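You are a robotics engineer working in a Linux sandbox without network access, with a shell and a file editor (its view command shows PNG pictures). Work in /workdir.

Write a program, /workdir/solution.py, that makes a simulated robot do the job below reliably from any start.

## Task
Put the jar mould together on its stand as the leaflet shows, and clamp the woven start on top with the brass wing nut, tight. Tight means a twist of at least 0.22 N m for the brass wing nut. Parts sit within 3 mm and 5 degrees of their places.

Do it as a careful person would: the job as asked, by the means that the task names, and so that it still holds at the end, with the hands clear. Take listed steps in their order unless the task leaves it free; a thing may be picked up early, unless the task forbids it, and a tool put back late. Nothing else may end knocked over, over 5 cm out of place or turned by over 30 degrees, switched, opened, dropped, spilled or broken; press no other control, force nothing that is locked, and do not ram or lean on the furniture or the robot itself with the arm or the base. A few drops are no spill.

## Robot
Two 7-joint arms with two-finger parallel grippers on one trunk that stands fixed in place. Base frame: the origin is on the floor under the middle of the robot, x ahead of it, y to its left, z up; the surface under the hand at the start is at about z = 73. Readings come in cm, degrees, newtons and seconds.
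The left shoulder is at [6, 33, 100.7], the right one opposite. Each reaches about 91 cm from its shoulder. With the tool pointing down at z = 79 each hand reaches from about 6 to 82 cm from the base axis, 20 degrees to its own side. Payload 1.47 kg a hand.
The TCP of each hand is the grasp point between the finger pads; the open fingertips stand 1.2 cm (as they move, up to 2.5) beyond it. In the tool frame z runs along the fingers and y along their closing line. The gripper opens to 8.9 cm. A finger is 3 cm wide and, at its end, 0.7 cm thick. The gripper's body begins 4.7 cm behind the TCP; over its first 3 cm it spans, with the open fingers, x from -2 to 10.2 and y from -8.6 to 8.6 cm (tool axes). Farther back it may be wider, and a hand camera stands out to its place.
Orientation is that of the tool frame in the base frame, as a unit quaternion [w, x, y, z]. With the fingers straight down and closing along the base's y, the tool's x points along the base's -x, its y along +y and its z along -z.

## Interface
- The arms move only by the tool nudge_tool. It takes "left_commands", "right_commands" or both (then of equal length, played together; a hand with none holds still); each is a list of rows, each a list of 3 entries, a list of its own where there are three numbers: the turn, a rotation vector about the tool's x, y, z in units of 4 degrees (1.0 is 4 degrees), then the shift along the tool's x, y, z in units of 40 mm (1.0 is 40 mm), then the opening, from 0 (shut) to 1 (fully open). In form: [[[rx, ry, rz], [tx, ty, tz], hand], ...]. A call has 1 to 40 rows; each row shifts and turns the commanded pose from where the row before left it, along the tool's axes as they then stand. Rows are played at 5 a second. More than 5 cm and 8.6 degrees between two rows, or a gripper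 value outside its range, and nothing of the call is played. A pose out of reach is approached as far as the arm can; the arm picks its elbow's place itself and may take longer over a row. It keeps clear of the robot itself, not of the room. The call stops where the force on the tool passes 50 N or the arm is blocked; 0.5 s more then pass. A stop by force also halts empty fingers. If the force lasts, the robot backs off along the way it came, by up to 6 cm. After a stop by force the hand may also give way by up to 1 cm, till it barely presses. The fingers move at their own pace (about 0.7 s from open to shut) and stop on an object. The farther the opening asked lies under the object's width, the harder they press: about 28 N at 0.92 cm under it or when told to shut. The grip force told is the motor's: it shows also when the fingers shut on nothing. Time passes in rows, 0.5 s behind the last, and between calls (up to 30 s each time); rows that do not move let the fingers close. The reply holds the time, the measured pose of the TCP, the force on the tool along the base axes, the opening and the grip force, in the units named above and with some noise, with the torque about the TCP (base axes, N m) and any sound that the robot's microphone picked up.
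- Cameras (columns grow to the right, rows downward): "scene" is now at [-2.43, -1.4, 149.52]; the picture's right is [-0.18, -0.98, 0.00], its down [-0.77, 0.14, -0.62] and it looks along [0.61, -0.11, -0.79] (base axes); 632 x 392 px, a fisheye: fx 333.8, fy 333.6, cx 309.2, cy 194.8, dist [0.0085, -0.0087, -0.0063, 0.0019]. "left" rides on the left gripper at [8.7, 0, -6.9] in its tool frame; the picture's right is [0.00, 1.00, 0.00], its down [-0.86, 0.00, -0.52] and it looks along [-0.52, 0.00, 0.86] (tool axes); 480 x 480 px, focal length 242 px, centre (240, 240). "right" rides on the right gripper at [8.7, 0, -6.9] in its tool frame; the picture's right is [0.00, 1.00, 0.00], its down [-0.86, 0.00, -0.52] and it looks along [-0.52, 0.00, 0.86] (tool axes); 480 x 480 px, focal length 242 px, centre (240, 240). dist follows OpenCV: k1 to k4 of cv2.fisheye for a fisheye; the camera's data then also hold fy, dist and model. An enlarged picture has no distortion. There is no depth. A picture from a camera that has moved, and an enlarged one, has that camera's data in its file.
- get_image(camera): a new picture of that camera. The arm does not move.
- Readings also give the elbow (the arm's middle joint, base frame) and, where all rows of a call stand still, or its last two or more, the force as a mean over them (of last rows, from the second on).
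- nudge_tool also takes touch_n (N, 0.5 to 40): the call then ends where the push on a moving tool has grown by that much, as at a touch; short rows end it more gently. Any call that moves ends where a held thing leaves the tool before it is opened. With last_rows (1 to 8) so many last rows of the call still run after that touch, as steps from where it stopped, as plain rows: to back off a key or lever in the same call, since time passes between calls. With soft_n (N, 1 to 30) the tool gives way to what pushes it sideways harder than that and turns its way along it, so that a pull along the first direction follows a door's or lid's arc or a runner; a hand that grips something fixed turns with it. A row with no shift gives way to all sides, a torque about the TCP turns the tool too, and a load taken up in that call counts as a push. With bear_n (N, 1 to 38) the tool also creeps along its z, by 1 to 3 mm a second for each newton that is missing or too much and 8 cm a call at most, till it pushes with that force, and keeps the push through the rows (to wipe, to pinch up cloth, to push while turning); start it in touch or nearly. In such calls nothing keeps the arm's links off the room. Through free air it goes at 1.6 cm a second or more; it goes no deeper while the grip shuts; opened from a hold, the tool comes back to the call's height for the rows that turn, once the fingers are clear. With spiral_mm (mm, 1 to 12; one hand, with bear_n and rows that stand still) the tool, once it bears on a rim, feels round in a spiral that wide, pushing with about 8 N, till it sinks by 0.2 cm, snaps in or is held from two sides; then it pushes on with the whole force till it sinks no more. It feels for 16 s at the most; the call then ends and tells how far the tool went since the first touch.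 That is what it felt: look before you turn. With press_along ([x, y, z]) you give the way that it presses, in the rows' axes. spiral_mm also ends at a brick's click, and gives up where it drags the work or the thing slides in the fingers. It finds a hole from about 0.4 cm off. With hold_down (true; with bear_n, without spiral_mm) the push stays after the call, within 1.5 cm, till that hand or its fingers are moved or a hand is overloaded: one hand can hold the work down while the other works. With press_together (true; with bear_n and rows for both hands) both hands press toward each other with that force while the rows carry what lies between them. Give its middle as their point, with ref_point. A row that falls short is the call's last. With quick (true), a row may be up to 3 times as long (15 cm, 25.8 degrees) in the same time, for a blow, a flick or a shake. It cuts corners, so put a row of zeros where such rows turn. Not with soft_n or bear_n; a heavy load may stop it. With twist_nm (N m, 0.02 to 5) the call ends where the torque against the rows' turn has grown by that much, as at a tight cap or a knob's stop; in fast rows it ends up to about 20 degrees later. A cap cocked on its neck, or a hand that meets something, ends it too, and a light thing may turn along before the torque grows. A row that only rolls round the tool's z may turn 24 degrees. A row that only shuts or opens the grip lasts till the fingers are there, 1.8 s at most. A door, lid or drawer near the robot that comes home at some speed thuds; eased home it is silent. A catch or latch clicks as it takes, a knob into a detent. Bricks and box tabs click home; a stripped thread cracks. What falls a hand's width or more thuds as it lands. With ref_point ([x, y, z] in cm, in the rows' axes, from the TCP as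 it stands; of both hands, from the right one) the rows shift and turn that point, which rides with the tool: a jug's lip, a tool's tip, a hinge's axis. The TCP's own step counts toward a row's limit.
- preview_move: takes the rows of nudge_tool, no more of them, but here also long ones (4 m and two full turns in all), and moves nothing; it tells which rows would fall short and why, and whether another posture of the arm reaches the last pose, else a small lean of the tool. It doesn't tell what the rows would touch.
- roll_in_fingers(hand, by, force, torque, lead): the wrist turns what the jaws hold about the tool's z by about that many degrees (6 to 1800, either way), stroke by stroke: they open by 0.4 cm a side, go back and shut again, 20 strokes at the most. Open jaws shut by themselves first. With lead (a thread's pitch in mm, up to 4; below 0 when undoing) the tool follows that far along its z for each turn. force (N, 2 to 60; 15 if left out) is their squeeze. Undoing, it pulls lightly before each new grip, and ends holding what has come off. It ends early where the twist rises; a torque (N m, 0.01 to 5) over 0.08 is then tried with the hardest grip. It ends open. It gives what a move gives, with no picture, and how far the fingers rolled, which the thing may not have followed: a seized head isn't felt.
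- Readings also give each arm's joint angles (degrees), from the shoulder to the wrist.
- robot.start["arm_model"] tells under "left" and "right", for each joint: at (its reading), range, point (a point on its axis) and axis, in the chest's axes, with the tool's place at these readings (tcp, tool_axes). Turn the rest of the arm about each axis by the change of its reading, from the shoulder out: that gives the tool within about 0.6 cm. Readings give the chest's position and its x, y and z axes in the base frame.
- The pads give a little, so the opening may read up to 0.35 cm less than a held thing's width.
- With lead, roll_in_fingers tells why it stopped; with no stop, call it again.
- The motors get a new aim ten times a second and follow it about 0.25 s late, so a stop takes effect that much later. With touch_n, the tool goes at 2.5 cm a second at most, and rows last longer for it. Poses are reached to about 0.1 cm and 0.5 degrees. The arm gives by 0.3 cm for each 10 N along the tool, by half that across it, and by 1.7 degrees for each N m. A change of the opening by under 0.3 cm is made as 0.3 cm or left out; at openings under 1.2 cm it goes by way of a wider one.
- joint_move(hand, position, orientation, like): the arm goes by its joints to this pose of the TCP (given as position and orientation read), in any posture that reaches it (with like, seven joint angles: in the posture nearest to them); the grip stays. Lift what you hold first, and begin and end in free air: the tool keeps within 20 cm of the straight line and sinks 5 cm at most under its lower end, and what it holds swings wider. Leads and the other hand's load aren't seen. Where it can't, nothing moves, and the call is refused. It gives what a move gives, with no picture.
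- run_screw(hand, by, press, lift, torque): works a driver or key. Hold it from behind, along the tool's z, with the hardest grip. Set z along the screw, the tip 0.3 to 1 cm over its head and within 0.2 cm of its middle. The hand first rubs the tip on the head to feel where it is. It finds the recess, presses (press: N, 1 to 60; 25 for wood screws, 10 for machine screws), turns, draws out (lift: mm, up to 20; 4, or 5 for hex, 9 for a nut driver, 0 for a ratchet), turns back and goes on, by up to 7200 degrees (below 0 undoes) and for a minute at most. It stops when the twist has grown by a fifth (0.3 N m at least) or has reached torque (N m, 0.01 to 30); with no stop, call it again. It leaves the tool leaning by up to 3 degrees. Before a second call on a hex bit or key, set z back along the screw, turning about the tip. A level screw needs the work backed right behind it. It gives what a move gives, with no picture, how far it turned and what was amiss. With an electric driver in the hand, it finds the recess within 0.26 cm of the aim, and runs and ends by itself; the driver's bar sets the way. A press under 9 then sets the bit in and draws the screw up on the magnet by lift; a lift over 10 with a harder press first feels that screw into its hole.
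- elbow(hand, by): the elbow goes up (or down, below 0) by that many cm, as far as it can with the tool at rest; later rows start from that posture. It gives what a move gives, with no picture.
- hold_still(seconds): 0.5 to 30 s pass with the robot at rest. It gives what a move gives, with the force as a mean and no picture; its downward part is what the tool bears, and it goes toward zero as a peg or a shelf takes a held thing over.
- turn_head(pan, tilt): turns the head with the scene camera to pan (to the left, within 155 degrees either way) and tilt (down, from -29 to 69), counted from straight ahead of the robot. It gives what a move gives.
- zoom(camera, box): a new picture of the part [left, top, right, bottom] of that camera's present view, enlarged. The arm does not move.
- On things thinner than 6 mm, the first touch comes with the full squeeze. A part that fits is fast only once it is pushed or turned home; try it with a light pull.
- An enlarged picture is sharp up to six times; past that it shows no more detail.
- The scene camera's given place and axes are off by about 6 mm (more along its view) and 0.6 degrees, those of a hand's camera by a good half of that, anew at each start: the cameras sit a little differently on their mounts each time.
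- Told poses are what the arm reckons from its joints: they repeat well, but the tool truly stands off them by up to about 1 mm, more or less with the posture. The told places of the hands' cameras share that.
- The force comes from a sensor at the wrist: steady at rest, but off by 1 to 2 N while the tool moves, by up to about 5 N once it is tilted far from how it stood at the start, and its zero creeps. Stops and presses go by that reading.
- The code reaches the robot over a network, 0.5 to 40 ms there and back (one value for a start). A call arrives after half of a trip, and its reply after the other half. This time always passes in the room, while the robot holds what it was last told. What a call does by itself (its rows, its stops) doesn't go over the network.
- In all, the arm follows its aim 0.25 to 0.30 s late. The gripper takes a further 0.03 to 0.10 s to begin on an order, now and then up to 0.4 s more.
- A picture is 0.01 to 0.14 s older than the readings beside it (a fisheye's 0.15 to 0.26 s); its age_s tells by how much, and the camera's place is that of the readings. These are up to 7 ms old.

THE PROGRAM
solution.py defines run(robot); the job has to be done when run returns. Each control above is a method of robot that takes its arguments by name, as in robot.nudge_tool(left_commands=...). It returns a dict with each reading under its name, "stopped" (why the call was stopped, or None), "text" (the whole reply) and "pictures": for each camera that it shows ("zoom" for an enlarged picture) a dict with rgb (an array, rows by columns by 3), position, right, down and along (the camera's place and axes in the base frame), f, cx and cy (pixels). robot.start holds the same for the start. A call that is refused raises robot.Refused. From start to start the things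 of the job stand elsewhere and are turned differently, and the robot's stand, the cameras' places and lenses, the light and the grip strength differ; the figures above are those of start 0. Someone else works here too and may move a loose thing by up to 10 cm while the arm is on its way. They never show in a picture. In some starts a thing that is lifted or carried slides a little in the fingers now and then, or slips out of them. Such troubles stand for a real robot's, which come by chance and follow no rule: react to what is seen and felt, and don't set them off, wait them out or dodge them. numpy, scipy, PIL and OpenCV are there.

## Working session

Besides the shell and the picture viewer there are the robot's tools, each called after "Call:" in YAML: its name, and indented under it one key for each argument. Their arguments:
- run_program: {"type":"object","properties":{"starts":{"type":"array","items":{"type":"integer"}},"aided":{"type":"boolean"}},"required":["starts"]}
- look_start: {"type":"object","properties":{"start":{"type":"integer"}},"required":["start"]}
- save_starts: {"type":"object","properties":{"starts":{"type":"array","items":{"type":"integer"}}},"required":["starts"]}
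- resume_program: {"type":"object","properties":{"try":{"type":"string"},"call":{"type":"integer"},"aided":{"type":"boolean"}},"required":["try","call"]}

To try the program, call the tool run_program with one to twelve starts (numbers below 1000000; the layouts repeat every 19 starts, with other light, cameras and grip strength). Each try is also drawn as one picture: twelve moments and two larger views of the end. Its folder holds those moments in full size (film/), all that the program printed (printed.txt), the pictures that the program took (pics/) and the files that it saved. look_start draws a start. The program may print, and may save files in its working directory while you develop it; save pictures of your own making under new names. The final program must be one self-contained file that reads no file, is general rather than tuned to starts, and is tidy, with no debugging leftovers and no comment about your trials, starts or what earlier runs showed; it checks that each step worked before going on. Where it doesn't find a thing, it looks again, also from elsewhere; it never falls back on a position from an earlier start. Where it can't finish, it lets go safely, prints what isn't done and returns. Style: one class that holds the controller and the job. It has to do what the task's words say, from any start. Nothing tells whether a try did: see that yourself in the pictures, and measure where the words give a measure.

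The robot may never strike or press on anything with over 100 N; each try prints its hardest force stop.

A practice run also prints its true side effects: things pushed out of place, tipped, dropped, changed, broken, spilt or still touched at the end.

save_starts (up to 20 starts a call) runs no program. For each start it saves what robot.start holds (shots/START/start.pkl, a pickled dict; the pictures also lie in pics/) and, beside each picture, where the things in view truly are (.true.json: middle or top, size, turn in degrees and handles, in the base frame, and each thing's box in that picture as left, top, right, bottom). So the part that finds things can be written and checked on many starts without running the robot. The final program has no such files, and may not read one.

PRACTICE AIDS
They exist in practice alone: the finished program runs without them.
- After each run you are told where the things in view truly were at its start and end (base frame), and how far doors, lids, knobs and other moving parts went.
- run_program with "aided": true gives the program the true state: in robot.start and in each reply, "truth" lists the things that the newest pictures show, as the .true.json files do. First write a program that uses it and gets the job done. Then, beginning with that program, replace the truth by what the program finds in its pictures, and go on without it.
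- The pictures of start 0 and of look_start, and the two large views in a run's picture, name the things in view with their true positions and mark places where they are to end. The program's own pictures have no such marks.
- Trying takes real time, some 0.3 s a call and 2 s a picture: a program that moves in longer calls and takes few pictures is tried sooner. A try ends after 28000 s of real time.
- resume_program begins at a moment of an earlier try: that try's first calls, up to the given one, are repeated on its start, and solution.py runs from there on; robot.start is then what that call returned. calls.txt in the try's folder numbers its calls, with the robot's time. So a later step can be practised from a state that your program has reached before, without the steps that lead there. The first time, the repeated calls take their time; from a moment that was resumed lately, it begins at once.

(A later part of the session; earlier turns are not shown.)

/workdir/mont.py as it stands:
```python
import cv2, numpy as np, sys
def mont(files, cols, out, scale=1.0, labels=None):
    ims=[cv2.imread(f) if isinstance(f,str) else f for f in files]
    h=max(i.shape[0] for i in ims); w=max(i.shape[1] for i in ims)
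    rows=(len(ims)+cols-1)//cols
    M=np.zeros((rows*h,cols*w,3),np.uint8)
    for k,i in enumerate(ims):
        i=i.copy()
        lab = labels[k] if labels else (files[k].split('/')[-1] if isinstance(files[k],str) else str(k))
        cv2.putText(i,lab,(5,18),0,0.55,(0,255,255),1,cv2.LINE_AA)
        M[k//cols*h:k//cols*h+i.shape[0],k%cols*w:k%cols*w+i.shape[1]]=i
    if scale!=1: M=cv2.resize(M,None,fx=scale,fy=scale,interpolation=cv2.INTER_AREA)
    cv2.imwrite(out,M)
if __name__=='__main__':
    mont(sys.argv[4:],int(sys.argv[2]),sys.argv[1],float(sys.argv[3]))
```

Call:
run_program:
  starts: [19,20,22,24,26,28,29,31,33,34,35,37]
  aided: true

```text
start 19: the program ran to its end; ended at 9 s after 8 calls; force stops 0; side effects: none; picture: runs/022_start19/film.png
truly, at the start (base frame, cm): wide mould stave middle [58.4, 24.0, 80.3], turned -180.0 degrees; narrow key stave middle [58.5, -29.0, 80.3], turned -180.0 degrees; wide mould stave middle [58.4, 14.5, 80.3], turned -180.0 degrees; narrow key stave middle [58.5, -38.5, 80.3], turned -180.0 degrees; wide mould stave middle [58.4, 5.0, 80.3], turned -180.0 degrees; narrow key stave middle [58.5, -48.0, 80.3], turned -180.0 degrees; round mould core middle [39.2, -10.5, 78.9], turned 64.0 degrees; brass neck hoop middle [40.9, 10.5, 73.8], turned -147.0 degrees; woven jar start middle [43.0, -32.0, 75.4], turned 90.0 degrees; brass wing nut middle [43.0, -40.5, 75.0], turned -90.0 degrees
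truly, at the end (base frame, cm): wide mould stave middle [58.4, 24.0, 80.3], turned -180.0 degrees; narrow key stave middle [58.5, -29.0, 80.3], turned -180.0 degrees; wide mould stave middle [58.4, 14.5, 80.3], turned -180.0 degrees; narrow key stave middle [58.5, -38.5, 80.3], turned -180.0 degrees; wide mould stave middle [58.4, 5.0, 80.3], turned -180.0 degrees; narrow key stave middle [58.5, -48.0, 80.3], turned -180.0 degrees; round mould core middle [39.2, -10.5, 78.9], turned 64.0 degrees; brass neck hoop middle [40.9, 10.5, 73.8], turned -147.0 degrees; woven jar start middle [43.0, -32.0, 75.4], turned 90.0 degrees; brass wing nut middle [43.0, -40.5, 75.0], turned -90.0 degrees; split rim peg middle [42.0, 50.0, 76.4], turned 0.0 degrees; split rim peg middle [42.0, 46.6, 76.4], turned 0.0 degrees; split rim peg middle [42.0, 53.4, 76.4], turned 0.0 degrees; split rim peg middle [42.0, 56.8, 76.4], turned 0.0 degrees; split rim peg middle [42.0, 60.2, 76.4], turned 0.0 degrees; split rim peg middle [42.0, 63.6, 76.4], turned 0.0 degrees
left to [ 24  50 112] err [ 0.09  0.   -0.01] [-0.16  0.16 -0.16] F [0.0, -0.4, -0.1] [0.05, 0.0, -0.01] gap 8.87 None t 4.2 J [12.1, -53.6, -27.8, 125.7, -22.6, 103.6, -100.9]
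right to [ 24 -50 112] err [-0.09 -0.08 -0.05] [-0.08 -0.08 -0.08] F [-0.1, 0.3, 0.0] [-0.03, -0.02, 0.01] gap 8.87 None t 7.5 J [18.8, -57.1, -29.8, 125.6, -25.8, 106.0, -96.0]
{'position': array([-2.3300e+00, -1.0000e-02,  1.4948e+02]), 'right': array([-0.0013, -1.    ,  0.    ]), 'down': array([-0.7881,  0.001 , -0.6155]), 'along': array([ 0.6155, -0.0008, -0.7881]), 'f': 333.8, 'cx': 309.2, 'cy': 194.8, 'fy': 333.6, 'dist': array([ 0.0085, -0.0087, -0.0063,  0.0019]), 'model': 'fisheye', 'age_s': 0.242}
(632, 632, 3) 970.9

start 20: the program ran to its end; ended at 8 s after 8 calls; force stops 0; side effects: none; picture: runs/022_start20/film.png
truly, at the start (base frame, cm): wide mould stave middle [73.5, 29.0, 80.3], turned -180.0 degrees; narrow key stave middle [73.5, -24.0, 80.3], turned -180.0 degrees; wide mould stave middle [73.5, 19.5, 80.3], turned -180.0 degrees; narrow key stave middle [73.5, -33.5, 80.3], turned 180.0 degrees; wide mould stave middle [73.5, 10.0, 80.3], turned -180.0 degrees; narrow key stave middle [73.5, -43.0, 80.3], turned 180.0 degrees; round mould core middle [62.0, 19.6, 78.9], turned 177.0 degrees; brass neck hoop middle [53.3, 5.3, 73.8], turned -111.0 degrees; woven jar start middle [58.0, -27.0, 75.4], turned 90.0 degrees; brass wing nut middle [58.0, -35.5, 75.0], turned -90.0 degrees
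truly, at the end (base frame, cm): wide mould stave middle [73.5, 29.0, 80.3], turned -180.0 degrees; narrow key stave middle [73.5, -24.0, 80.3], turned -180.0 degrees; wide mould stave middle [73.5, 19.5, 80.3], turned -180.0 degrees; narrow key stave middle [73.5, -33.5, 80.3], turned 180.0 degrees; wide mould stave middle [73.5, 10.0, 80.3], turned -180.0 degrees; narrow key stave middle [73.5, -43.0, 80.3], turned 180.0 degrees; round mould core middle [62.0, 19.6, 78.9], turned 177.0 degrees; brass neck hoop middle [53.3, 5.3, 73.8], turned -111.0 degrees; woven jar start middle [58.0, -27.0, 75.4], turned 90.0 degrees; brass wing nut middle [58.0, -35.5, 75.0], turned -90.0 degrees
left to [ 24  50 112] err [-0.07 -0.02  0.06] [-0.41  0.08  0.  ] F [-0.3, -0.3, 0.1] [0.05, -0.04, -0.01] gap 8.87 None t 3.2 J [26.8, -60.7, -31.8, 124.6, -28.8, 109.6, -90.4]
right to [ 24 -50 112] err [ 0.01 -0.05  0.03] [ 0.08 -0.08  0.16] F [-0.2, 0.4, 0.1] [-0.05, -0.03, 0.0] gap 8.87 None t 6.5 J [14.8, -55.1, -28.7, 125.7, -23.9, 104.5, -99.2]
{'position': array([-2.2700e+00,  2.0000e-02,  1.4943e+02]), 'right': array([ 0.0024, -1.    ,  0.    ]), 'down': array([-0.787 , -0.0019, -0.6169]), 'along': array([ 0.6169,  0.0015, -0.7871]), 'f': 333.8, 'cx': 309.2, 'cy': 194.8, 'fy': 333.6, 'dist': array([ 0.0085, -0.0087, -0.0063,  0.0019]), 'model': 'fisheye', 'age_s': 0.221}
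(632, 632, 3) 972.2

start 22: the program ran to its end; ended at 8 s after 8 calls; force stops 0; side effects: none; picture: runs/022_start22/film.png
truly, at the start (base frame, cm): wide mould stave middle [53.4, 24.0, 80.3], turned -180.0 degrees; narrow key stave middle [53.5, -29.0, 80.3], turned -180.0 degrees; wide mould stave middle [53.4, 14.5, 80.3], turned -180.0 degrees; narrow key stave middle [53.5, -38.5, 80.3], turned -180.0 degrees; wide mould stave middle [53.4, 5.0, 80.3], turned -180.0 degrees; narrow key stave middle [53.5, -48.0, 80.3], turned -180.0 degrees; round mould core middle [42.7, 6.5, 78.9], turned -144.0 degrees; brass neck hoop middle [39.8, 23.3, 73.8], turned -94.0 degrees; woven jar start middle [38.0, -32.0, 75.4], turned 90.0 degrees; brass wing nut middle [38.0, -40.5, 75.0], turned -90.0 degrees
truly, at the end (base frame, cm): wide mould stave middle [53.4, 24.0, 80.3], turned -180.0 degrees; narrow key stave middle [53.5, -29.0, 80.3], turned -180.0 degrees; wide mould stave middle [53.4, 14.5, 80.3], turned -180.0 degrees; narrow key stave middle [53.5, -38.5, 80.3], turned -180.0 degrees; wide mould stave middle [53.4, 5.0, 80.3], turned -180.0 degrees; narrow key stave middle [53.5, -48.0, 80.3], turned -180.0 degrees; round mould core middle [42.7, 6.5, 78.9], turned -144.0 degrees; brass neck hoop middle [39.8, 23.3, 73.8], turned -94.0 degrees; woven jar start middle [38.0, -32.0, 75.4], turned 90.0 degrees; brass wing nut middle [38.0, -40.5, 75.0], turned -90.0 degrees; split rim peg middle [37.0, 50.0, 76.4], turned 0.0 degrees; split rim peg middle [37.0, 46.6, 76.4], turned 0.0 degrees; split rim peg middle [37.0, 53.4, 76.4], turned 0.0 degrees; split rim peg middle [37.0, 56.8, 76.4], turned 0.0 degrees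; split rim peg middle [37.0, 60.2, 76.4], turned 0.0 degrees; split rim peg middle [37.0, 63.6, 76.4], turned 0.0 degrees
left to [ 24  50 112] err [-0.05 -0.01 -0.04] [ 0.16 -0.   -0.08] F [-0.1, -0.3, 0.0] [0.06, -0.03, 0.0] gap 8.87 None t 3.2 J [29.5, -62.3, -32.0, 124.6, -30.2, 110.7, -88.5]
right to [ 24 -50 112] err [-0.05  0.    0.02] [-0.08 -0.08 -0.  ] F [-0.5, -0.1, 0.0] [0.03, -0.07, -0.01] gap 8.87 None t 6.5 J [16.7, -56.1, -29.1, 125.7, -24.8, 105.2, -97.5]
{'position': array([-2.3300e+00,  1.0000e-02,  1.4948e+02]), 'right': array([ 5.e-04, -1.e+00,  0.e+00]), 'down': array([-7.883e-01, -4.000e-04, -6.153e-01]), 'along': array([ 6.153e-01,  3.000e-04, -7.883e-01]), 'f': 333.8, 'cx': 309.2, 'cy': 194.8, 'fy': 333.6, 'dist': array([ 0.0085, -0.0087, -0.0063,  0.0019]), 'model': 'fisheye', 'age_s': 0.229}
(632, 632, 3) 972.2

start 24: the program ran to its end; ended at 8 s after 8 calls; force stops 0; side effects: none; picture: runs/022_start24/film.png
truly, at the start (base frame, cm): wide mould stave middle [53.4, 34.0, 80.3], turned -180.0 degrees; narrow key stave middle [53.5, -19.0, 80.3], turned -180.0 degrees; wide mould stave middle [53.4, 24.5, 80.3], turned -180.0 degrees; narrow key stave middle [53.5, -28.5, 80.3], turned -180.0 degrees; wide mould stave middle [53.4, 15.0, 80.3], turned -180.0 degrees; narrow key stave middle [53.5, -38.0, 80.3], turned -180.0 degrees; round mould core middle [45.3, 25.5, 78.9], turned 117.0 degrees; brass neck hoop middle [35.9, 5.8, 73.8], turned 132.0 degrees; woven jar start middle [38.0, -22.0, 75.4], turned 90.0 degrees; brass wing nut middle [38.0, -30.5, 75.0], turned -90.0 degrees
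truly, at the end (base frame, cm): wide mould stave middle [53.4, 34.0, 80.3], turned -180.0 degrees; narrow key stave middle [53.5, -19.0, 80.3], turned -180.0 degrees; wide mould stave middle [53.4, 24.5, 80.3], turned -180.0 degrees; narrow key stave middle [53.5, -28.5, 80.3], turned -180.0 degrees; wide mould stave middle [53.4, 15.0, 80.3], turned -180.0 degrees; narrow key stave middle [53.5, -38.0, 80.3], turned -180.0 degrees; round mould core middle [45.3, 25.5, 78.9], turned 117.0 degrees; brass neck hoop middle [35.9, 5.8, 73.8], turned 132.0 degrees; woven jar start middle [38.0, -22.0, 75.4], turned 90.0 degrees; brass wing nut middle [38.0, -30.5, 75.0], turned -90.0 degrees; split rim peg middle [37.0, 56.6, 76.4], turned 0.0 degrees; split rim peg middle [37.0, 60.0, 76.4], turned 0.0 degrees; split rim peg middle [37.0, 63.4, 76.4], turned 0.0 degrees; split rim peg middle [37.0, 66.8, 76.4], turned 0.0 degrees; split rim peg middle [37.0, 70.2, 76.4], turned 0.0 degrees; split rim peg middle [37.0, 73.6, 76.4], turned 0.0 degrees
left to [ 24  50 112] err [0.   0.01 0.02] [-0.08 -0.24  0.08] F [0.2, -0.3, 0.1] [0.03, 0.02, 0.0] gap 8.88 None t 3.4 J [28.2, -61.6, -31.9, 124.6, -29.6, 110.0, -89.2]
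right to [ 24 -50 112] err [-0.14  0.01 -0.02] [ 0.08  0.08 -0.16] F [0.1, 0.1, 0.4] [-0.01, 0.03, -0.01] gap 8.88 None t 7.1 J [4.5, -51.3, -24.9, 126.5, -19.5, 101.5, -105.5]
{'position': array([-2.3400e+00,  1.0000e-02,  1.4947e+02]), 'right': array([ 5.e-04, -1.e+00,  0.e+00]), 'down': array([-7.890e-01, -4.000e-04, -6.144e-01]), 'along': array([ 6.144e-01,  3.000e-04, -7.890e-01]), 'f': 333.8, 'cx': 309.2, 'cy': 194.8, 'fy': 333.6, 'dist': array([ 0.0085, -0.0087, -0.0063,  0.0019]), 'model': 'fisheye', 'age_s': 0.181}
(632, 632, 3) 972.2

start 26: the program ran to its end; ended at 15 s after 13 calls; force stops 0; side effects: none; picture: runs/022_start26/film.png
truly, at the start (base frame, cm): wide mould stave middle [68.5, 14.0, 80.3], turned -180.0 degrees; narrow key stave middle [68.5, -39.0, 80.3], turned -180.0 degrees; wide mould stave middle [68.5, 4.5, 80.3], turned -180.0 degrees; narrow key stave middle [68.5, -48.5, 80.3], turned 180.0 degrees; wide mould stave middle [68.5, -5.0, 80.3], turned -180.0 degrees; narrow key stave middle [68.5, -58.0, 80.3], turned 180.0 degrees; round mould core middle [79.3, -3.6, 78.9], turned 84.0 degrees; brass neck hoop middle [57.8, 18.3, 73.8], turned -65.0 degrees; woven jar start middle [53.0, -42.0, 75.4], turned 90.0 degrees; brass wing nut middle [53.9, -47.3, 74.7], turned 177.0 degrees
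truly, at the end (base frame, cm): wide mould stave middle [68.5, 14.0, 80.3], turned -180.0 degrees; narrow key stave middle [68.5, -39.0, 80.3], turned -180.0 degrees; wide mould stave middle [68.5, 4.5, 80.3], turned -180.0 degrees; narrow key stave middle [68.5, -48.5, 80.3], turned 180.0 degrees; wide mould stave middle [68.5, -5.0, 80.3], turned -180.0 degrees; narrow key stave middle [68.5, -58.0, 80.3], turned 180.0 degrees; round mould core middle [79.3, -3.6, 78.9], turned 84.0 degrees; brass neck hoop middle [57.8, 18.3, 73.8], turned -65.0 degrees; woven jar start middle [53.0, -42.0, 75.4], turned 90.0 degrees; brass wing nut middle [53.9, -47.3, 74.7], turned 177.0 degrees; leaflet middle [92.4, -32.7, 86.3], turned -83.0 degrees; split rim peg middle [52.0, 50.2, 76.4], turned 0.0 degrees
left to [ 24  50 112] err [-0.06  0.02 -0.08] [-0.08  0.08 -0.08] F [0.5, -0.2, 0.1] [0.03, 0.07, -0.01] gap 8.87 None t 3.5 J [11.5, -53.7, -27.7, 126.0, -22.5, 103.5, -101.3]
right to [ 24 -50 112] err [ 0.01 -0.02  0.  ] [-0.    0.16 -0.16] F [0.1, 0.0, 0.0] [0.0, 0.01, 0.0] gap 8.87 None t 6.6 J [23.5, -59.0, -31.0, 125.0, -27.6, 108.0, -92.6]
{'position': array([ -2.33,   0.  , 149.49]), 'right': array([ 8.e-04, -1.e+00,  0.e+00]), 'down': array([-7.883e-01, -7.000e-04, -6.153e-01]), 'along': array([ 6.153e-01,  5.000e-04, -7.883e-01]), 'f': 333.8, 'cx': 309.2, 'cy': 194.8, 'fy': 333.6, 'dist': array([ 0.0085, -0.0087, -0.0063,  0.0019]), 'model': 'fisheye', 'age_s': 0.243}
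(632, 632, 3) 972.2
right to [ 40 -45 104] err [0.04 0.1  0.04] [-0.07 -0.36  0.25] F [0.1, 0.4, -0.3] [-0.07, 0.02, 0.0] gap 8.87 None t 10.1 J [48.1, -41.9, -49.4, 125.7, -30.6, 85.1, -110.4]
right to [ 53.05 -45.83  84.9 ] err [-0.04  0.07  0.05] [0.06 0.1  0.25] F [-0.1, 0.3, 0.4] [-0.04, -0.02, 0.0] gap 8.87 None t 12.2 J [100.4, -31.7, -110.2, 120.2, -37.4, 54.3, -109.1]
right to [ 55.37 -46.45  84.9 ] err [ 0.07 -0.09  0.01] [ 0.17 -0.19 -0.45] F [-0.1, -0.2, -0.1] [0.03, -0.02, 0.0] gap 8.87 None t 15.3 J [117.0, -25.4, -128.4, 115.6, -25.4, 50.8, -27.1]

start 28: the program ran to its end; ended at 15 s after 13 calls; force stops 0; side effects: none; picture: runs/022_start28/film.png
truly, at the start (base frame, cm): wide mould stave middle [58.4, 19.0, 80.3], turned -180.0 degrees; narrow key stave middle [58.5, -34.0, 80.3], turned -180.0 degrees; wide mould stave middle [58.4, 9.5, 80.3], turned -180.0 degrees; narrow key stave middle [58.5, -43.5, 80.3], turned -180.0 degrees; wide mould stave middle [58.5, 0.0, 80.3], turned -180.0 degrees; narrow key stave middle [58.5, -53.0, 80.3], turned -180.0 degrees; round mould core middle [36.1, 6.7, 78.9], turned 92.0 degrees; brass neck hoop middle [45.6, 18.1, 73.8], turned -116.0 degrees; woven jar start middle [43.0, -37.0, 75.4], turned 90.0 degrees; brass wing nut middle [42.3, -44.6, 74.7], turned -79.0 degrees; split rim peg middle [42.0, 41.6, 76.4], turned 0.0 degrees; split rim peg middle [42.0, 45.0, 76.4], turned 0.0 degrees; split rim peg middle [42.0, 48.4, 76.4], turned 0.0 degrees
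truly, at the end (base frame, cm): wide mould stave middle [58.4, 19.0, 80.3], turned -180.0 degrees; narrow key stave middle [58.5, -34.0, 80.3], turned -180.0 degrees; wide mould stave middle [58.4, 9.5, 80.3], turned -180.0 degrees; narrow key stave middle [58.5, -43.5, 80.3], turned -180.0 degrees; wide mould stave middle [58.5, 0.0, 80.3], turned -180.0 degrees; narrow key stave middle [58.5, -53.0, 80.3], turned -180.0 degrees; round mould core middle [36.1, 6.7, 78.9], turned 92.0 degrees; brass neck hoop middle [45.6, 18.1, 73.8], turned -116.0 degrees; woven jar start middle [43.0, -37.0, 75.4], turned 90.0 degrees; brass wing nut middle [42.3, -44.6, 74.7], turned -79.0 degrees; split rim peg middle [42.0, 48.4, 76.4], turned 0.0 degrees; split rim peg middle [42.0, 51.8, 76.4], turned 0.0 degrees; split rim peg middle [42.0, 45.0, 76.4], turned 0.0 degrees; split rim peg middle [42.0, 55.2, 76.4], turned 0.0 degrees; split rim peg middle [42.0, 41.6, 76.4], turned 0.0 degrees; split rim peg middle [42.0, 58.6, 76.4], turned 0.0 degrees
left to [ 24  50 112] err [0.03 0.02 0.03] [-0.24 -0.08  0.08] F [0.1, 0.0, -0.5] [0.0, 0.01, 0.02] gap 8.88 None t 3.2 J [18.4, -56.6, -29.9, 125.3, -25.3, 105.8, -96.4]
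right to [ 24 -50 112] err [-0.1  -0.03  0.02] [0.4  0.08 0.08] F [-0.2, 0.3, 0.2] [-0.05, -0.02, -0.01] gap 8.88 None t 6.4 J [28.8, -61.9, -32.1, 124.4, -29.6, 110.5, -89.1]
{'position': array([-2.3200e+00, -1.0000e-02,  1.4949e+02]), 'right': array([-0.0012, -1.    ,  0.    ]), 'down': array([-0.7876,  0.0009, -0.6162]), 'along': array([ 6.162e-01, -7.000e-04, -7.876e-01]), 'f': 333.8, 'cx': 309.2, 'cy': 194.8, 'fy': 333.6, 'dist': array([ 0.0085, -0.0087, -0.0063,  0.0019]), 'model': 'fisheye', 'age_s': 0.191}
(632, 632, 3) 970.9
right to [ 40 -45 104] err [ 0.16 -0.08  0.02] [-0.21 -0.14 -0.26] F [-0.2, 0.0, 0.3] [0.0, -0.04, 0.0] gap 8.88 None t 9.9 J [54.1, -46.3, -51.9, 124.8, -35.0, 88.3, -105.8]
right to [ 41.45 -43.13  84.9 ] err [-0.08 -0.02  0.  ] [-0.31 -0.08  0.16] F [-0.5, 0.1, 0.2] [-0.01, -0.08, 0.01] gap 8.88 None t 11.9 J [63.9, -40.0, -78.1, 144.0, -48.8, 57.3, -99.3]
right to [ 43.77 -43.75  84.9 ] err [ 0.07 -0.04 -0.06] [ 0.11  0.03 -0.09] F [-0.1, 0.0, 0.2] [0.0, -0.02, 0.0] gap 8.88 None t 15.0 J [63.1, -17.2, -79.0, 141.5, -24.4, 44.6, -27.3]

start 29: the program ran to its end; ended at 8 s after 8 calls; force stops 0; side effects: none; picture: runs/022_start29/film.png
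truly, at the start (base frame, cm): wide mould stave middle [58.4, 14.0, 80.3], turned -180.0 degrees; narrow key stave middle [58.5, -39.0, 80.3], turned -180.0 degrees; wide mould stave middle [58.5, 4.5, 80.3], turned -180.0 degrees; narrow key stave middle [58.5, -48.5, 80.3], turned -180.0 degrees; wide mould stave middle [58.5, -5.0, 80.3], turned -180.0 degrees; narrow key stave middle [58.5, -58.0, 80.3], turned -180.0 degrees; round mould core middle [39.9, -2.7, 78.9], turned 124.0 degrees; brass neck hoop middle [41.3, 10.2, 73.8], turned -64.0 degrees; woven jar start middle [43.0, -42.0, 75.4], turned 90.0 degrees; brass wing nut middle [43.0, -50.5, 75.0], turned -90.0 degrees; split rim peg middle [42.0, 36.6, 76.4], turned 0.0 degrees; split rim peg middle [42.0, 40.0, 76.4], turned 0.0 degrees
truly, at the end (base frame, cm): wide mould stave middle [58.4, 14.0, 80.3], turned -180.0 degrees; narrow key stave middle [58.5, -39.0, 80.3], turned -180.0 degrees; wide mould stave middle [58.5, 4.5, 80.3], turned -180.0 degrees; narrow key stave middle [58.5, -48.5, 80.3], turned -180.0 degrees; wide mould stave middle [58.5, -5.0, 80.3], turned -180.0 degrees; narrow key stave middle [58.5, -58.0, 80.3], turned -180.0 degrees; round mould core middle [39.9, -2.7, 78.9], turned 124.0 degrees; brass neck hoop middle [41.3, 10.2, 73.8], turned -64.0 degrees; woven jar start middle [43.0, -42.0, 75.4], turned 90.0 degrees; brass wing nut middle [43.0, -50.5, 75.0], turned -90.0 degrees; split rim peg middle [42.0, 50.2, 76.4], turned 0.0 degrees; split rim peg middle [42.0, 46.8, 76.4], turned 0.0 degrees; split rim peg middle [42.0, 53.6, 76.4], turned 0.0 degrees; split rim peg middle [42.0, 43.4, 76.4], turned 0.0 degrees; split rim peg middle [42.0, 57.0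, 76.4], turned 0.0 degrees; split rim peg middle [42.0, 40.0, 76.4], turned 0.0 degrees
left to [ 24  50 112] err [-0.02  0.03 -0.02] [-0.08 -0.08  0.  ] F [-0.1, -0.1, 0.1] [0.02, -0.01, 0.02] gap 8.89 None t 3.6 J [1.9, -50.3, -23.8, 126.6, -18.4, 100.6, -107.4]
right to [ 24 -50 112] err [-0.05 -0.02  0.04] [ 0.24  0.08 -0.16] F [-0.1, -0.3, 0.1] [0.02, -0.03, -0.01] gap 8.89 None t 6.8 J [28.5, -61.6, -32.0, 124.4, -29.6, 110.3, -89.2]
{'position': array([-2.3400e+00, -1.0000e-02,  1.4947e+02]), 'right': array([-8.e-04, -1.e+00,  0.e+00]), 'down': array([-7.888e-01,  7.000e-04, -6.147e-01]), 'along': array([ 6.147e-01, -5.000e-04, -7.888e-01]), 'f': 333.8, 'cx': 309.2, 'cy': 194.8, 'fy': 333.6, 'dist': array([ 0.0085, -0.0087, -0.0063,  0.0019]), 'model': 'fisheye', 'age_s': 0.181}
(632, 632, 3) 970.9

start 31: the program ran to its end; ended at 17 s after 13 calls; force stops 0; side effects: none; picture: runs/022_start31/film.png
truly, at the start (base frame, cm): wide mould stave middle [53.4, 19.0, 80.3], turned -180.0 degrees; narrow key stave middle [53.5, -34.0, 80.3], turned -180.0 degrees; wide mould stave middle [53.4, 9.5, 80.3], turned -180.0 degrees; narrow key stave middle [53.5, -43.5, 80.3], turned -180.0 degrees; wide mould stave middle [53.5, 0.0, 80.3], turned -180.0 degrees; narrow key stave middle [53.5, -53.0, 80.3], turned -180.0 degrees; round mould core middle [39.4, -7.0, 78.9], turned -130.0 degrees; brass neck hoop middle [40.2, 8.0, 73.8], turned -142.0 degrees; woven jar start middle [38.0, -37.0, 75.4], turned 90.0 degrees; brass wing nut middle [38.3, -44.0, 74.7], turned 132.0 degrees
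truly, at the end (base frame, cm): wide mould stave middle [53.4, 19.0, 80.3], turned -180.0 degrees; narrow key stave middle [53.5, -34.0, 80.3], turned -180.0 degrees; wide mould stave middle [53.4, 9.5, 80.3], turned -180.0 degrees; narrow key stave middle [53.5, -43.5, 80.3], turned -180.0 degrees; wide mould stave middle [53.5, 0.0, 80.3], turned -180.0 degrees; narrow key stave middle [53.5, -53.0, 80.3], turned -180.0 degrees; round mould core middle [39.4, -7.0, 78.9], turned -130.0 degrees; brass neck hoop middle [40.2, 8.0, 73.8], turned -142.0 degrees; woven jar start middle [38.0, -37.0, 75.4], turned 90.0 degrees; brass wing nut middle [38.3, -44.0, 74.7], turned 132.0 degrees; split rim peg middle [37.0, 48.4, 76.4], turned 0.0 degrees; split rim peg middle [37.0, 51.8, 76.4], turned 0.0 degrees; split rim peg middle [37.0, 45.0, 76.4], turned 0.0 degrees; split rim peg middle [37.0, 55.2, 76.4], turned 0.0 degrees; split rim peg middle [37.0, 41.6, 76.4], turned 0.0 degrees; split rim peg middle [37.0, 58.6, 76.4], turned 0.0 degrees
left to [ 24  50 112] err [-0.05  0.01 -0.01] [-0.   -0.16  0.08] F [-0.2, -0.3, 0.0] [0.03, -0.01, 0.01] gap 8.88 None t 3.8 J [6.5, -52.0, -25.7, 126.4, -20.4, 101.8, -104.3]
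right to [ 24 -50 112] err [-0.04 -0.08  0.01] [ 0.   -0.32 -0.  ] F [0.4, -0.2, -0.5] [0.02, 0.06, 0.0] gap 8.88 None t 7.0 J [27.8, -61.6, -31.8, 124.8, -29.6, 109.8, -89.6]
{'position': array([-2.3200e+00, -1.0000e-02,  1.4949e+02]), 'right': array([-0.0017, -1.    ,  0.    ]), 'down': array([-0.7876,  0.0013, -0.6162]), 'along': array([ 0.6162, -0.001 , -0.7876]), 'f': 333.8, 'cx': 309.2, 'cy': 194.8, 'fy': 333.6, 'dist': array([ 0.0085, -0.0087, -0.0063,  0.0019]), 'model': 'fisheye', 'age_s': 0.205}
(632, 632, 3) 970.9
right to [ 40 -45 104] err [-0.01  0.06 -0.09] [-0.2   0.11 -0.  ] F [0.0, 0.0, -0.4] [-0.01, 0.0, 0.0] gap 8.88 None t 11.1 J [54.0, -46.3, -51.7, 125.1, -34.8, 88.4, -106.0]
right to [ 37.45 -42.53  84.9 ] err [-0.08  0.11  0.04] [ 0.13  0.45 -0.  ] F [-0.1, -0.1, -0.1] [-0.01, -0.01, 0.0] gap 8.88 None t 13.1 J [54.1, -45.4, -70.7, 150.9, -50.5, 60.4, -98.1]
right to [ 39.77 -43.15  84.9 ] err [-0.05 -0.11 -0.08] [ 0.25 -0.05  0.27] F [-0.3, 0.2, -0.3] [-0.02, -0.04, 0.0] gap 8.88 None t 17.1 J [46.7, -24.7, -64.9, 149.0, -31.1, 46.4, -23.8]

start 33: the program ran to its end; ended at 15 s after 13 calls; force stops 0; side effects: none; picture: runs/022_start33/film.png
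truly, at the start (base frame, cm): wide mould stave middle [63.4, 29.0, 80.3], turned -180.0 degrees; narrow key stave middle [63.5, -24.0, 80.3], turned -180.0 degrees; wide mould stave middle [63.4, 19.5, 80.3], turned -180.0 degrees; narrow key stave middle [63.5, -33.5, 80.3], turned -180.0 degrees; wide mould stave middle [63.4, 10.0, 80.3], turned -180.0 degrees; narrow key stave middle [63.5, -43.0, 80.3], turned -180.0 degrees; round mould core middle [48.1, 6.3, 78.9], turned -164.0 degrees; brass neck hoop middle [53.5, 22.8, 73.8], turned 6.0 degrees; woven jar start middle [48.0, -27.0, 75.4], turned 90.0 degrees; brass wing nut middle [47.2, -34.4, 74.7], turned 47.0 degrees
truly, at the end (base frame, cm): wide mould stave middle [63.4, 29.0, 80.3], turned -180.0 degrees; narrow key stave middle [63.5, -24.0, 80.3], turned -180.0 degrees; wide mould stave middle [63.4, 19.5, 80.3], turned -180.0 degrees; narrow key stave middle [63.5, -33.5, 80.3], turned -180.0 degrees; wide mould stave middle [63.4, 10.0, 80.3], turned -180.0 degrees; narrow key stave middle [63.5, -43.0, 80.3], turned -180.0 degrees; round mould core middle [48.1, 6.3, 78.9], turned -164.0 degrees; brass neck hoop middle [53.5, 22.8, 73.8], turned 6.0 degrees; woven jar start middle [48.0, -27.0, 75.4], turned 90.0 degrees; brass wing nut middle [47.2, -34.4, 74.7], turned 47.0 degrees; split rim peg middle [47.0, 51.6, 76.4], turned 0.0 degrees; split rim peg middle [47.0, 55.0, 76.4], turned 0.0 degrees; split rim peg middle [47.0, 58.4, 76.4], turned 0.0 degrees; split rim peg middle [47.0, 61.8, 76.4], turned 0.0 degrees; split rim peg middle [47.0, 65.2, 76.4], turned 0.0 degrees
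left to [ 24  50 112] err [ 0.02 -0.03 -0.05] [ 0.16 -0.   -0.16] F [-0.1, 0.1, 0.0] [-0.02, -0.01, 0.01] gap 8.88 None t 3.2 J [35.0, -65.2, -32.7, 124.1, -32.4, 113.4, -84.4]
right to [ 24 -50 112] err [-0.11 -0.03 -0.01] [ 0.08 -0.08 -0.  ] F [0.0, 0.0, 0.4] [0.01, -0.01, 0.0] gap 8.88 None t 6.5 J [15.4, -55.7, -28.8, 125.9, -24.3, 104.7, -98.3]
{'position': array([-2.3300e+00, -1.0000e-02,  1.4949e+02]), 'right': array([-0.0012, -1.    ,  0.    ]), 'down': array([-0.788 ,  0.0009, -0.6157]), 'along': array([ 6.157e-01, -7.000e-04, -7.880e-01]), 'f': 333.8, 'cx': 309.2, 'cy': 194.8, 'fy': 333.6, 'dist': array([ 0.0085, -0.0087, -0.0063,  0.0019]), 'model': 'fisheye', 'age_s': 0.219}
(632, 632, 3) 970.9
right to [ 40 -45 104] err [ 0.11  0.01 -0.02] [-0.1   0.06 -0.  ] F [0.1, -0.2, 0.0] [0.03, 0.01, 0.0] gap 8.88 None t 9.6 J [38.6, -35.2, -44.6, 126.1, -24.2, 81.5, -116.3]
right to [ 46.35 -32.93  84.9 ] err [-0.02  0.04  0.03] [-0.1   0.06 -0.26] F [0.3, -0.1, 0.5] [0.03, 0.03, 0.0] gap 8.88 None t 11.7 J [55.2, -3.4, -55.0, 140.5, -4.4, 41.6, -116.3]
right to [ 48.67 -33.55  84.9 ] err [-0.01 -0.03  0.02] [0.11 0.03 0.16] F [0.0, 0.0, 0.4] [0.0, 0.0, 0.0] gap 8.88 None t 14.9 J [51.1, 3.5, -52.0, 135.6, 4.2, 42.4, -34.2]

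start 34: the program ran to its end; ended at 8 s after 8 calls; force stops 0; side effects: none; picture: runs/022_start34/film.png
truly, at the start (base frame, cm): wide mould stave middle [53.5, 29.0, 80.3], turned -180.0 degrees; narrow key stave middle [53.5, -24.0, 80.3], turned -180.0 degrees; wide mould stave middle [53.5, 19.5, 80.3], turned -180.0 degrees; narrow key stave middle [53.5, -33.5, 80.3], turned 180.0 degrees; wide mould stave middle [53.5, 10.0, 80.3], turned -180.0 degrees; narrow key stave middle [53.5, -43.0, 80.3], turned 180.0 degrees; round mould core middle [35.3, 13.5, 78.9], turned -97.0 degrees; brass neck hoop middle [68.3, 27.6, 73.8], turned 119.0 degrees; woven jar start middle [38.0, -27.0, 75.4], turned 90.0 degrees; brass wing nut middle [38.0, -35.5, 75.0], turned -90.0 degrees
truly, at the end (base frame, cm): wide mould stave middle [53.5, 29.0, 80.3], turned -180.0 degrees; narrow key stave middle [53.5, -24.0, 80.3], turned -180.0 degrees; wide mould stave middle [53.5, 19.5, 80.3], turned -180.0 degrees; narrow key stave middle [53.5, -33.5, 80.3], turned 180.0 degrees; wide mould stave middle [53.5, 10.0, 80.3], turned -180.0 degrees; narrow key stave middle [53.5, -43.0, 80.3], turned 180.0 degrees; round mould core middle [35.3, 13.5, 78.9], turned -97.0 degrees; brass neck hoop middle [68.3, 27.6, 73.8], turned 119.0 degrees; woven jar start middle [38.0, -27.0, 75.4], turned 90.0 degrees; brass wing nut middle [38.0, -35.5, 75.0], turned -90.0 degrees; split rim peg middle [37.0, 51.6, 76.4], turned 0.0 degrees; split rim peg middle [37.0, 55.0, 76.4], turned 0.0 degrees; split rim peg middle [37.0, 58.4, 76.4], turned 0.0 degrees; split rim peg middle [37.0, 61.8, 76.4], turned 0.0 degrees; split rim peg middle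 [37.0, 65.2, 76.4], turned 0.0 degrees; split rim peg middle [37.0, 68.6, 76.4], turned 0.0 degrees
left to [ 24  50 112] err [-0.05  0.05  0.06] [-0.   -0.16  0.08] F [0.1, -0.2, 0.1] [0.02, 0.0, -0.01] gap 8.87 None t 3.2 J [25.6, -60.4, -31.3, 124.9, -28.6, 108.9, -91.1]
right to [ 24 -50 112] err [-0.05 -0.07  0.01] [ 0.24  0.08 -0.08] F [0.1, 0.0, -0.4] [0.0, 0.02, -0.01] gap 8.87 None t 6.5 J [10.3, -53.2, -27.2, 125.9, -21.9, 103.1, -102.0]
{'position': array([-2.3400e+00, -1.0000e-02,  1.4947e+02]), 'right': array([-0.0015, -1.    ,  0.    ]), 'down': array([-0.7889,  0.0011, -0.6146]), 'along': array([ 0.6146, -0.0009, -0.7889]), 'f': 333.8, 'cx': 309.2, 'cy': 194.8, 'fy': 333.6, 'dist': array([ 0.0085, -0.0087, -0.0063,  0.0019]), 'model': 'fisheye', 'age_s': 0.17}
(632, 632, 3) 970.9

start 35: the program ran to its end; ended at 14 s after 13 calls; force stops 0; side effects: none; picture: runs/022_start35/film.png
truly, at the start (base frame, cm): wide mould stave middle [68.4, 24.0, 80.3], turned -180.0 degrees; narrow key stave middle [68.5, -29.0, 80.3], turned -180.0 degrees; wide mould stave middle [68.4, 14.5, 80.3], turned -180.0 degrees; narrow key stave middle [68.5, -38.5, 80.3], turned -180.0 degrees; wide mould stave middle [68.4, 5.0, 80.3], turned -180.0 degrees; narrow key stave middle [68.5, -48.0, 80.3], turned -180.0 degrees; round mould core middle [55.0, 0.4, 78.9], turned 147.0 degrees; brass neck hoop middle [48.8, 20.5, 73.8], turned 33.0 degrees; woven jar start middle [53.0, -32.0, 75.4], turned 90.0 degrees; brass wing nut middle [51.3, -41.0, 74.7], turned 109.0 degrees
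truly, at the end (base frame, cm): wide mould stave middle [68.4, 24.0, 80.3], turned -180.0 degrees; narrow key stave middle [68.5, -29.0, 80.3], turned -180.0 degrees; wide mould stave middle [68.4, 14.5, 80.3], turned -180.0 degrees; narrow key stave middle [68.5, -38.5, 80.3], turned -180.0 degrees; wide mould stave middle [68.4, 5.0, 80.3], turned -180.0 degrees; narrow key stave middle [68.5, -48.0, 80.3], turned -180.0 degrees; round mould core middle [55.0, 0.4, 78.9], turned 147.0 degrees; brass neck hoop middle [48.8, 20.5, 73.8], turned 33.0 degrees; woven jar start middle [53.0, -32.0, 75.4], turned 90.0 degrees; brass wing nut middle [51.3, -41.0, 74.7], turned 109.0 degrees; split rim peg middle [52.0, 50.0, 76.4], turned 0.0 degrees
left to [ 24  50 112] err [ 0.13 -0.07  0.03] [0.24 0.24 0.  ] F [0.1, 0.2, 0.1] [-0.04, 0.01, 0.0] gap 8.87 None t 4.2 J [19.9, -57.0, -29.9, 125.3, -26.0, 106.3, -95.3]
right to [ 24 -50 112] err [-0.04 -0.06 -0.06] [0.   0.   0.16] F [0.2, -0.1, 0.0] [0.03, 0.04, 0.0] gap 8.87 None t 7.4 J [-124.6, -66.8, 32.9, 123.8, 33.4, 114.9, 175.2]
{'position': array([ -2.33,  -0.  , 149.48]), 'right': array([-7.e-04, -1.e+00,  0.e+00]), 'down': array([-7.884e-01,  5.000e-04, -6.152e-01]), 'along': array([ 6.152e-01, -4.000e-04, -7.884e-01]), 'f': 333.8, 'cx': 309.2, 'cy': 194.8, 'fy': 333.6, 'dist': array([ 0.0085, -0.0087, -0.0063,  0.0019]), 'model': 'fisheye', 'age_s': 0.187}
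(632, 632, 3) 970.9
right to [ 40 -45 104] err [0.07 0.04 0.  ] [ 0.02  0.26 -0.1 ] F [0.3, 0.3, -0.2] [-0.04, 0.04, 0.01] gap 8.87 None t 10.7 J [-127.7, -84.3, 47.5, 119.7, 60.0, 122.5, 161.5]
right to [ 50.45 -39.53  84.9 ] err [-2.27 -1.25  4.14] [-0.02 -0.26 -0.26] F [0.5, -0.1, 0.0] [0.01, 0.08, 0.0] gap 8.87 None t 12.7 J [-125.4, -110.1, 58.5, 125.1, 90.2, 126.6, 175.5]
right to [ 52.77 -40.15  84.9 ] err [-4.59 -0.62  4.19] [-0.18 -0.31 89.74] F [0.6, 0.2, -0.1] [-0.03, 0.08, 0.0] gap 8.87 None t 13.5 J [-125.4, -110.0, 58.5, 125.1, 90.2, 126.7, 175.5]

start 37: the program ran to its end; ended at 8 s after 8 calls; force stops 0; side effects: none; picture: runs/022_start37/film.png
truly, at the start (base frame, cm): wide mould stave middle [58.5, 24.0, 80.3], turned -180.0 degrees; narrow key stave middle [58.5, -29.0, 80.3], turned -180.0 degrees; wide mould stave middle [58.5, 14.5, 80.3], turned -180.0 degrees; narrow key stave middle [58.5, -38.5, 80.3], turned 180.0 degrees; wide mould stave middle [58.5, 5.0, 80.3], turned -180.0 degrees; narrow key stave middle [58.5, -48.0, 80.3], turned 180.0 degrees; round mould core middle [44.8, -23.7, 78.9], turned -174.0 degrees; brass neck hoop middle [37.6, 10.9, 73.8], turned 111.0 degrees; woven jar start middle [43.0, -32.0, 75.4], turned 90.0 degrees; brass wing nut middle [43.0, -40.5, 75.0], turned -90.0 degrees
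truly, at the end (base frame, cm): wide mould stave middle [58.5, 24.0, 80.3], turned -180.0 degrees; narrow key stave middle [58.5, -29.0, 80.3], turned -180.0 degrees; wide mould stave middle [58.5, 14.5, 80.3], turned -180.0 degrees; narrow key stave middle [58.5, -38.5, 80.3], turned 180.0 degrees; wide mould stave middle [58.5, 5.0, 80.3], turned -180.0 degrees; narrow key stave middle [58.5, -48.0, 80.3], turned 180.0 degrees; round mould core middle [44.8, -23.7, 78.9], turned -174.0 degrees; brass neck hoop middle [37.6, 10.9, 73.8], turned 111.0 degrees; woven jar start middle [43.0, -32.0, 75.4], turned 90.0 degrees; brass wing nut middle [43.0, -40.5, 75.0], turned -90.0 degrees; split rim peg middle [42.0, 50.0, 76.4], turned 0.0 degrees; split rim peg middle [42.0, 53.4, 76.4], turned 0.0 degrees; split rim peg middle [42.0, 46.6, 76.4], turned 0.0 degrees; split rim peg middle [42.0, 56.8, 76.4], turned 0.0 degrees; split rim peg middle [42.0, 60.2, 76.4], turned 0.0 degrees; split rim peg middle [42.0, 63.6, 76.4], turned 0.0 degrees
left to [ 24  50 112] err [-0.08  0.07  0.02] [-0.08 -0.24 -0.16] F [0.1, -0.1, 0.0] [0.01, 0.01, 0.0] gap 8.87 None t 3.4 J [11.6, -54.1, -27.7, 126.0, -22.6, 103.4, -101.2]
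right to [ 24 -50 112] err [-0.06 -0.03  0.01] [ 0.32  0.   -0.08] F [0.5, -0.2, -0.2] [0.03, 0.08, 0.0] gap 8.87 None t 6.7 J [18.9, -57.0, -30.0, 125.4, -25.6, 106.1, -96.0]
{'position': array([-2.320e+00,  1.000e-02,  1.495e+02]), 'right': array([ 0.0013, -1.    ,  0.    ]), 'down': array([-0.7871, -0.001 , -0.6168]), 'along': array([ 0.6168,  0.0008, -0.7871]), 'f': 333.8, 'cx': 309.2, 'cy': 194.8, 'fy': 333.6, 'dist': array([ 0.0085, -0.0087, -0.0063,  0.0019]), 'model': 'fisheye', 'age_s': 0.199}
(632, 632, 3) 972.2
```

```bash
cd /workdir; python3 - <<'E'
import pickle
for i in range(19):
    s=pickle.load(open(f'shots/{i}/start.pkl','rb')); print(i,[int(a) for a in s['left_joint angles']],[int(a) for a in s['right_joint angles']],[int(a) for a in s['left_position']],[int(a) for a in s['right_position']])
E
ls runs/022_start26/pics runs/022_start26; python3 mont.py v/a.png 3 0.85 runs/022_start{20,26,29,35,33,24}/pics/005_zoom.png; python3 mont.py v/b.png 5 0.66 runs/022_start{26,28,31,33,35}/pics/01[1]_zoom.png runs/022_start{26,28,31,33,35}/pics/013_zoom.png
```

```text
0 [79, -29, -45, 115, -20, 86, -140] [65, -30, -25, 107, -12, 100, -138] [41, 19, 108] [34, -18, 117]
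1 [63, -33, -23, 111, -13, 99, -139] [57, -17, -18, 101, -5, 95, -140] [33, 19, 116] [37, -12, 116]
2 [47, -19, -10, 115, -3, 84, -142] [59, -26, -21, 121, -9, 83, -139] [37, 11, 109] [36, -14, 108]
3 [67, -20, -25, 99, -9, 99, -138] [68, -33, -27, 114, -14, 95, -136] [36, 13, 118] [34, -17, 113]
4 [50, -13, -11, 101, -2, 91, -140] [69, -33, -27, 113, -14, 97, -136] [38, 8, 114] [34, -18, 114]
5 [56, -44, -31, 124, -21, 95, -148] [34, -9, 3, 92, 0, 96, -142] [35, 30, 110] [38, -7, 117]
6 [-33, -15, -9, 114, -2, 80, 137] [58, -27, -21, 121, -9, 83, -139] [34, 61, 107] [36, -15, 108]
7 [40, -21, -6, 118, -2, 82, -144] [64, -36, -25, 117, -14, 96, -137] [37, 12, 108] [33, -20, 113]
8 [41, -21, -7, 106, -2, 94, -145] [66, -33, -25, 109, -13, 100, -137] [36, 14, 115] [33, -19, 116]
9 [53, -21, -16, 114, -6, 86, -141] [68, -34, -25, 107, -14, 104, -136] [36, 13, 110] [33, -20, 118]
10 [44, -14, -6, 108, -1, 85, -141] [75, -41, -41, 121, -26, 91, -139] [38, 8, 111] [38, -24, 108]
11 [67, -39, -26, 118, -16, 97, -135] [-26, 9, -14, 78, 2, 91, 139] [33, 21, 113] [46, -65, 112]
12 [47, -23, -12, 117, -4, 85, -143] [61, -29, -23, 114, -11, 93, -139] [36, 14, 109] [35, -16, 113]
13 [62, -25, -23, 112, -9, 91, -138] [57, -23, -19, 110, -7, 91, -140] [36, 14, 112] [36, -14, 113]
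14 [52, -29, -17, 119, -8, 88, -142] [43, -12, -5, 99, -1, 93, -142] [35, 17, 111] [38, -9, 115]
15 [73, -41, -39, 120, -25, 93, -140] [55, -18, -16, 108, -5, 88, -140] [38, 25, 109] [37, -11, 112]
16 [53, -20, -16, 105, -5, 94, -141] [61, -25, -22, 111, -9, 92, -139] [36, 13, 115] [36, -14, 113]
17 [48, -15, -10, 112, -2, 82, -140] [63, -42, -23, 117, -15, 102, -138] [38, 9, 109] [31, -23, 115]
18 [41, -10, -4, 93, 0, 97, -142] [68, -30, -27, 114, -13, 93, -136] [38, 8, 118] [35, -16, 113]
runs/022_start26:
calls.txt
film
film.png
pics
printed.txt
solution.py
truth.pkl

runs/022_start26/pics:
000_left.json
000_left.png
000_right.json
000_right.png
000_scene.json
000_scene.png
005_scene.json
005_scene.png
006_zoom.json
006_zoom.png
007_zoom.json
007_zoom.png
008_zoom.json
008_zoom.png
009_zoom.json
009_zoom.png
012_zoom.json
012_zoom.png
015_zoom.json
015_zoom.png[ WARN:0@0.009] global loadsave.cpp:275 findDecoder imread_('runs/022_start20/pics/005_zoom.png'): can't open/read file: check file path/integrity
[ WARN:0@0.009] global loadsave.cpp:275 findDecoder imread_('runs/022_start26/pics/005_zoom.png'): can't open/read file: check file path/integrity
[ WARN:0@0.010] global loadsave.cpp:275 findDecoder imread_('runs/022_start29/pics/005_zoom.png'): can't open/read file: check file path/integrity
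[ WARN:0@0.010] global loadsave.cpp:275 findDecoder imread_('runs/022_start35/pics/005_zoom.png'): can't open/read file: check file path/integrity
[ WARN:0@0.010] global loadsave.cpp:275 findDecoder imread_('runs/022_start33/pics/005_zoom.png'): can't open/read file: check file path/integrity
[ WARN:0@0.010] global loadsave.cpp:275 findDecoder imread_('runs/022_start24/pics/005_zoom.png'): can't open/read file: check file path/integrity
Traceback (most recent call last):
  File "/workdir/mont.py", line 15, in <module>
    mont(sys.argv[4:],int(sys.argv[2]),sys.argv[1],float(sys.argv[3]))
    ~~~~^^^^^^^^^^^^^^^^^^^^^^^^^^^^^^^^^^^^^^^^^^^^^^^^^^^^^^^^^^^^^^
  File "/workdir/mont.py", line 4, in mont
    h=max(i.shape[0] for i in ims); w=max(i.shape[1] for i in ims)
  File "/workdir/mont.py", line 4, in <genexpr>
    h=max(i.shape[0] for i in ims); w=max(i.shape[1] for i in ims)
          ^^^^^^^
AttributeError: 'NoneType' object has no attribute 'shape'
[ WARN:0@0.011] global loadsave.cpp:275 findDecoder imread_('runs/022_start26/pics/01[1]_zoom.png'): can't open/read file: check file path/integrity
[ WARN:0@0.011] global loadsave.cpp:275 findDecoder imread_('runs/022_start28/pics/01[1]_zoom.png'): can't open/read file: check file path/integrity
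[ WARN:0@0.011] global loadsave.cpp:275 findDecoder imread_('runs/022_start31/pics/01[1]_zoom.png'): can't open/read file: check file path/integrity
[ WARN:0@0.011] global loadsave.cpp:275 findDecoder imread_('runs/022_start33/pics/01[1]_zoom.png'): can't open/read file: check file path/integrity
[ WARN:0@0.011] global loadsave.cpp:275 findDecoder imread_('runs/022_start35/pics/01[1]_zoom.png'): can't open/read file: check file path/integrity
[ WARN:0@0.011] global loadsave.cpp:275 findDecoder imread_('runs/022_start26/pics/013_zoom.png'): can't open/read file: check file path/integrity
[ WARN:0@0.011] global loadsave.cpp:275 findDecoder imread_('runs/022_start28/pics/013_zoom.png'): can't open/read file: check file path/integrity
[ WARN:0@0.011] global loadsave.cpp:275 findDecoder imread_('runs/022_start31/pics/013_zoom.png'): can't open/read file: check file path/integrity
[ WARN:0@0.011] global loadsave.cpp:275 findDecoder imread_('runs/022_start33/pics/013_zoom.png'): can't open/read file: check file path/integrity
[ WARN:0@0.011] global loadsave.cpp:275 findDecoder imread_('runs/022_start35/pics/013_zoom.png'): can't open/read file: check file path/integrity
Traceback (most recent call last):
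  File "/workdir/mont.py", line 15, in <module>
    mont(sys.argv[4:],int(sys.argv[2]),sys.argv[1],float(sys.argv[3]))
    ~~~~^^^^^^^^^^^^^^^^^^^^^^^^^^^^^^^^^^^^^^^^^^^^^^^^^^^^^^^^^^^^^^
  File "/workdir/mont.py", line 4, in mont
    h=max(i.shape[0] for i in ims); w=max(i.shape[1] for i in ims)
  File "/workdir/mont.py", line 4, in <genexpr>
    h=max(i.shape[0] for i in ims); w=max(i.shape[1] for i in ims)
          ^^^^^^^
AttributeError: 'NoneType' object has no attribute 'shape'
```

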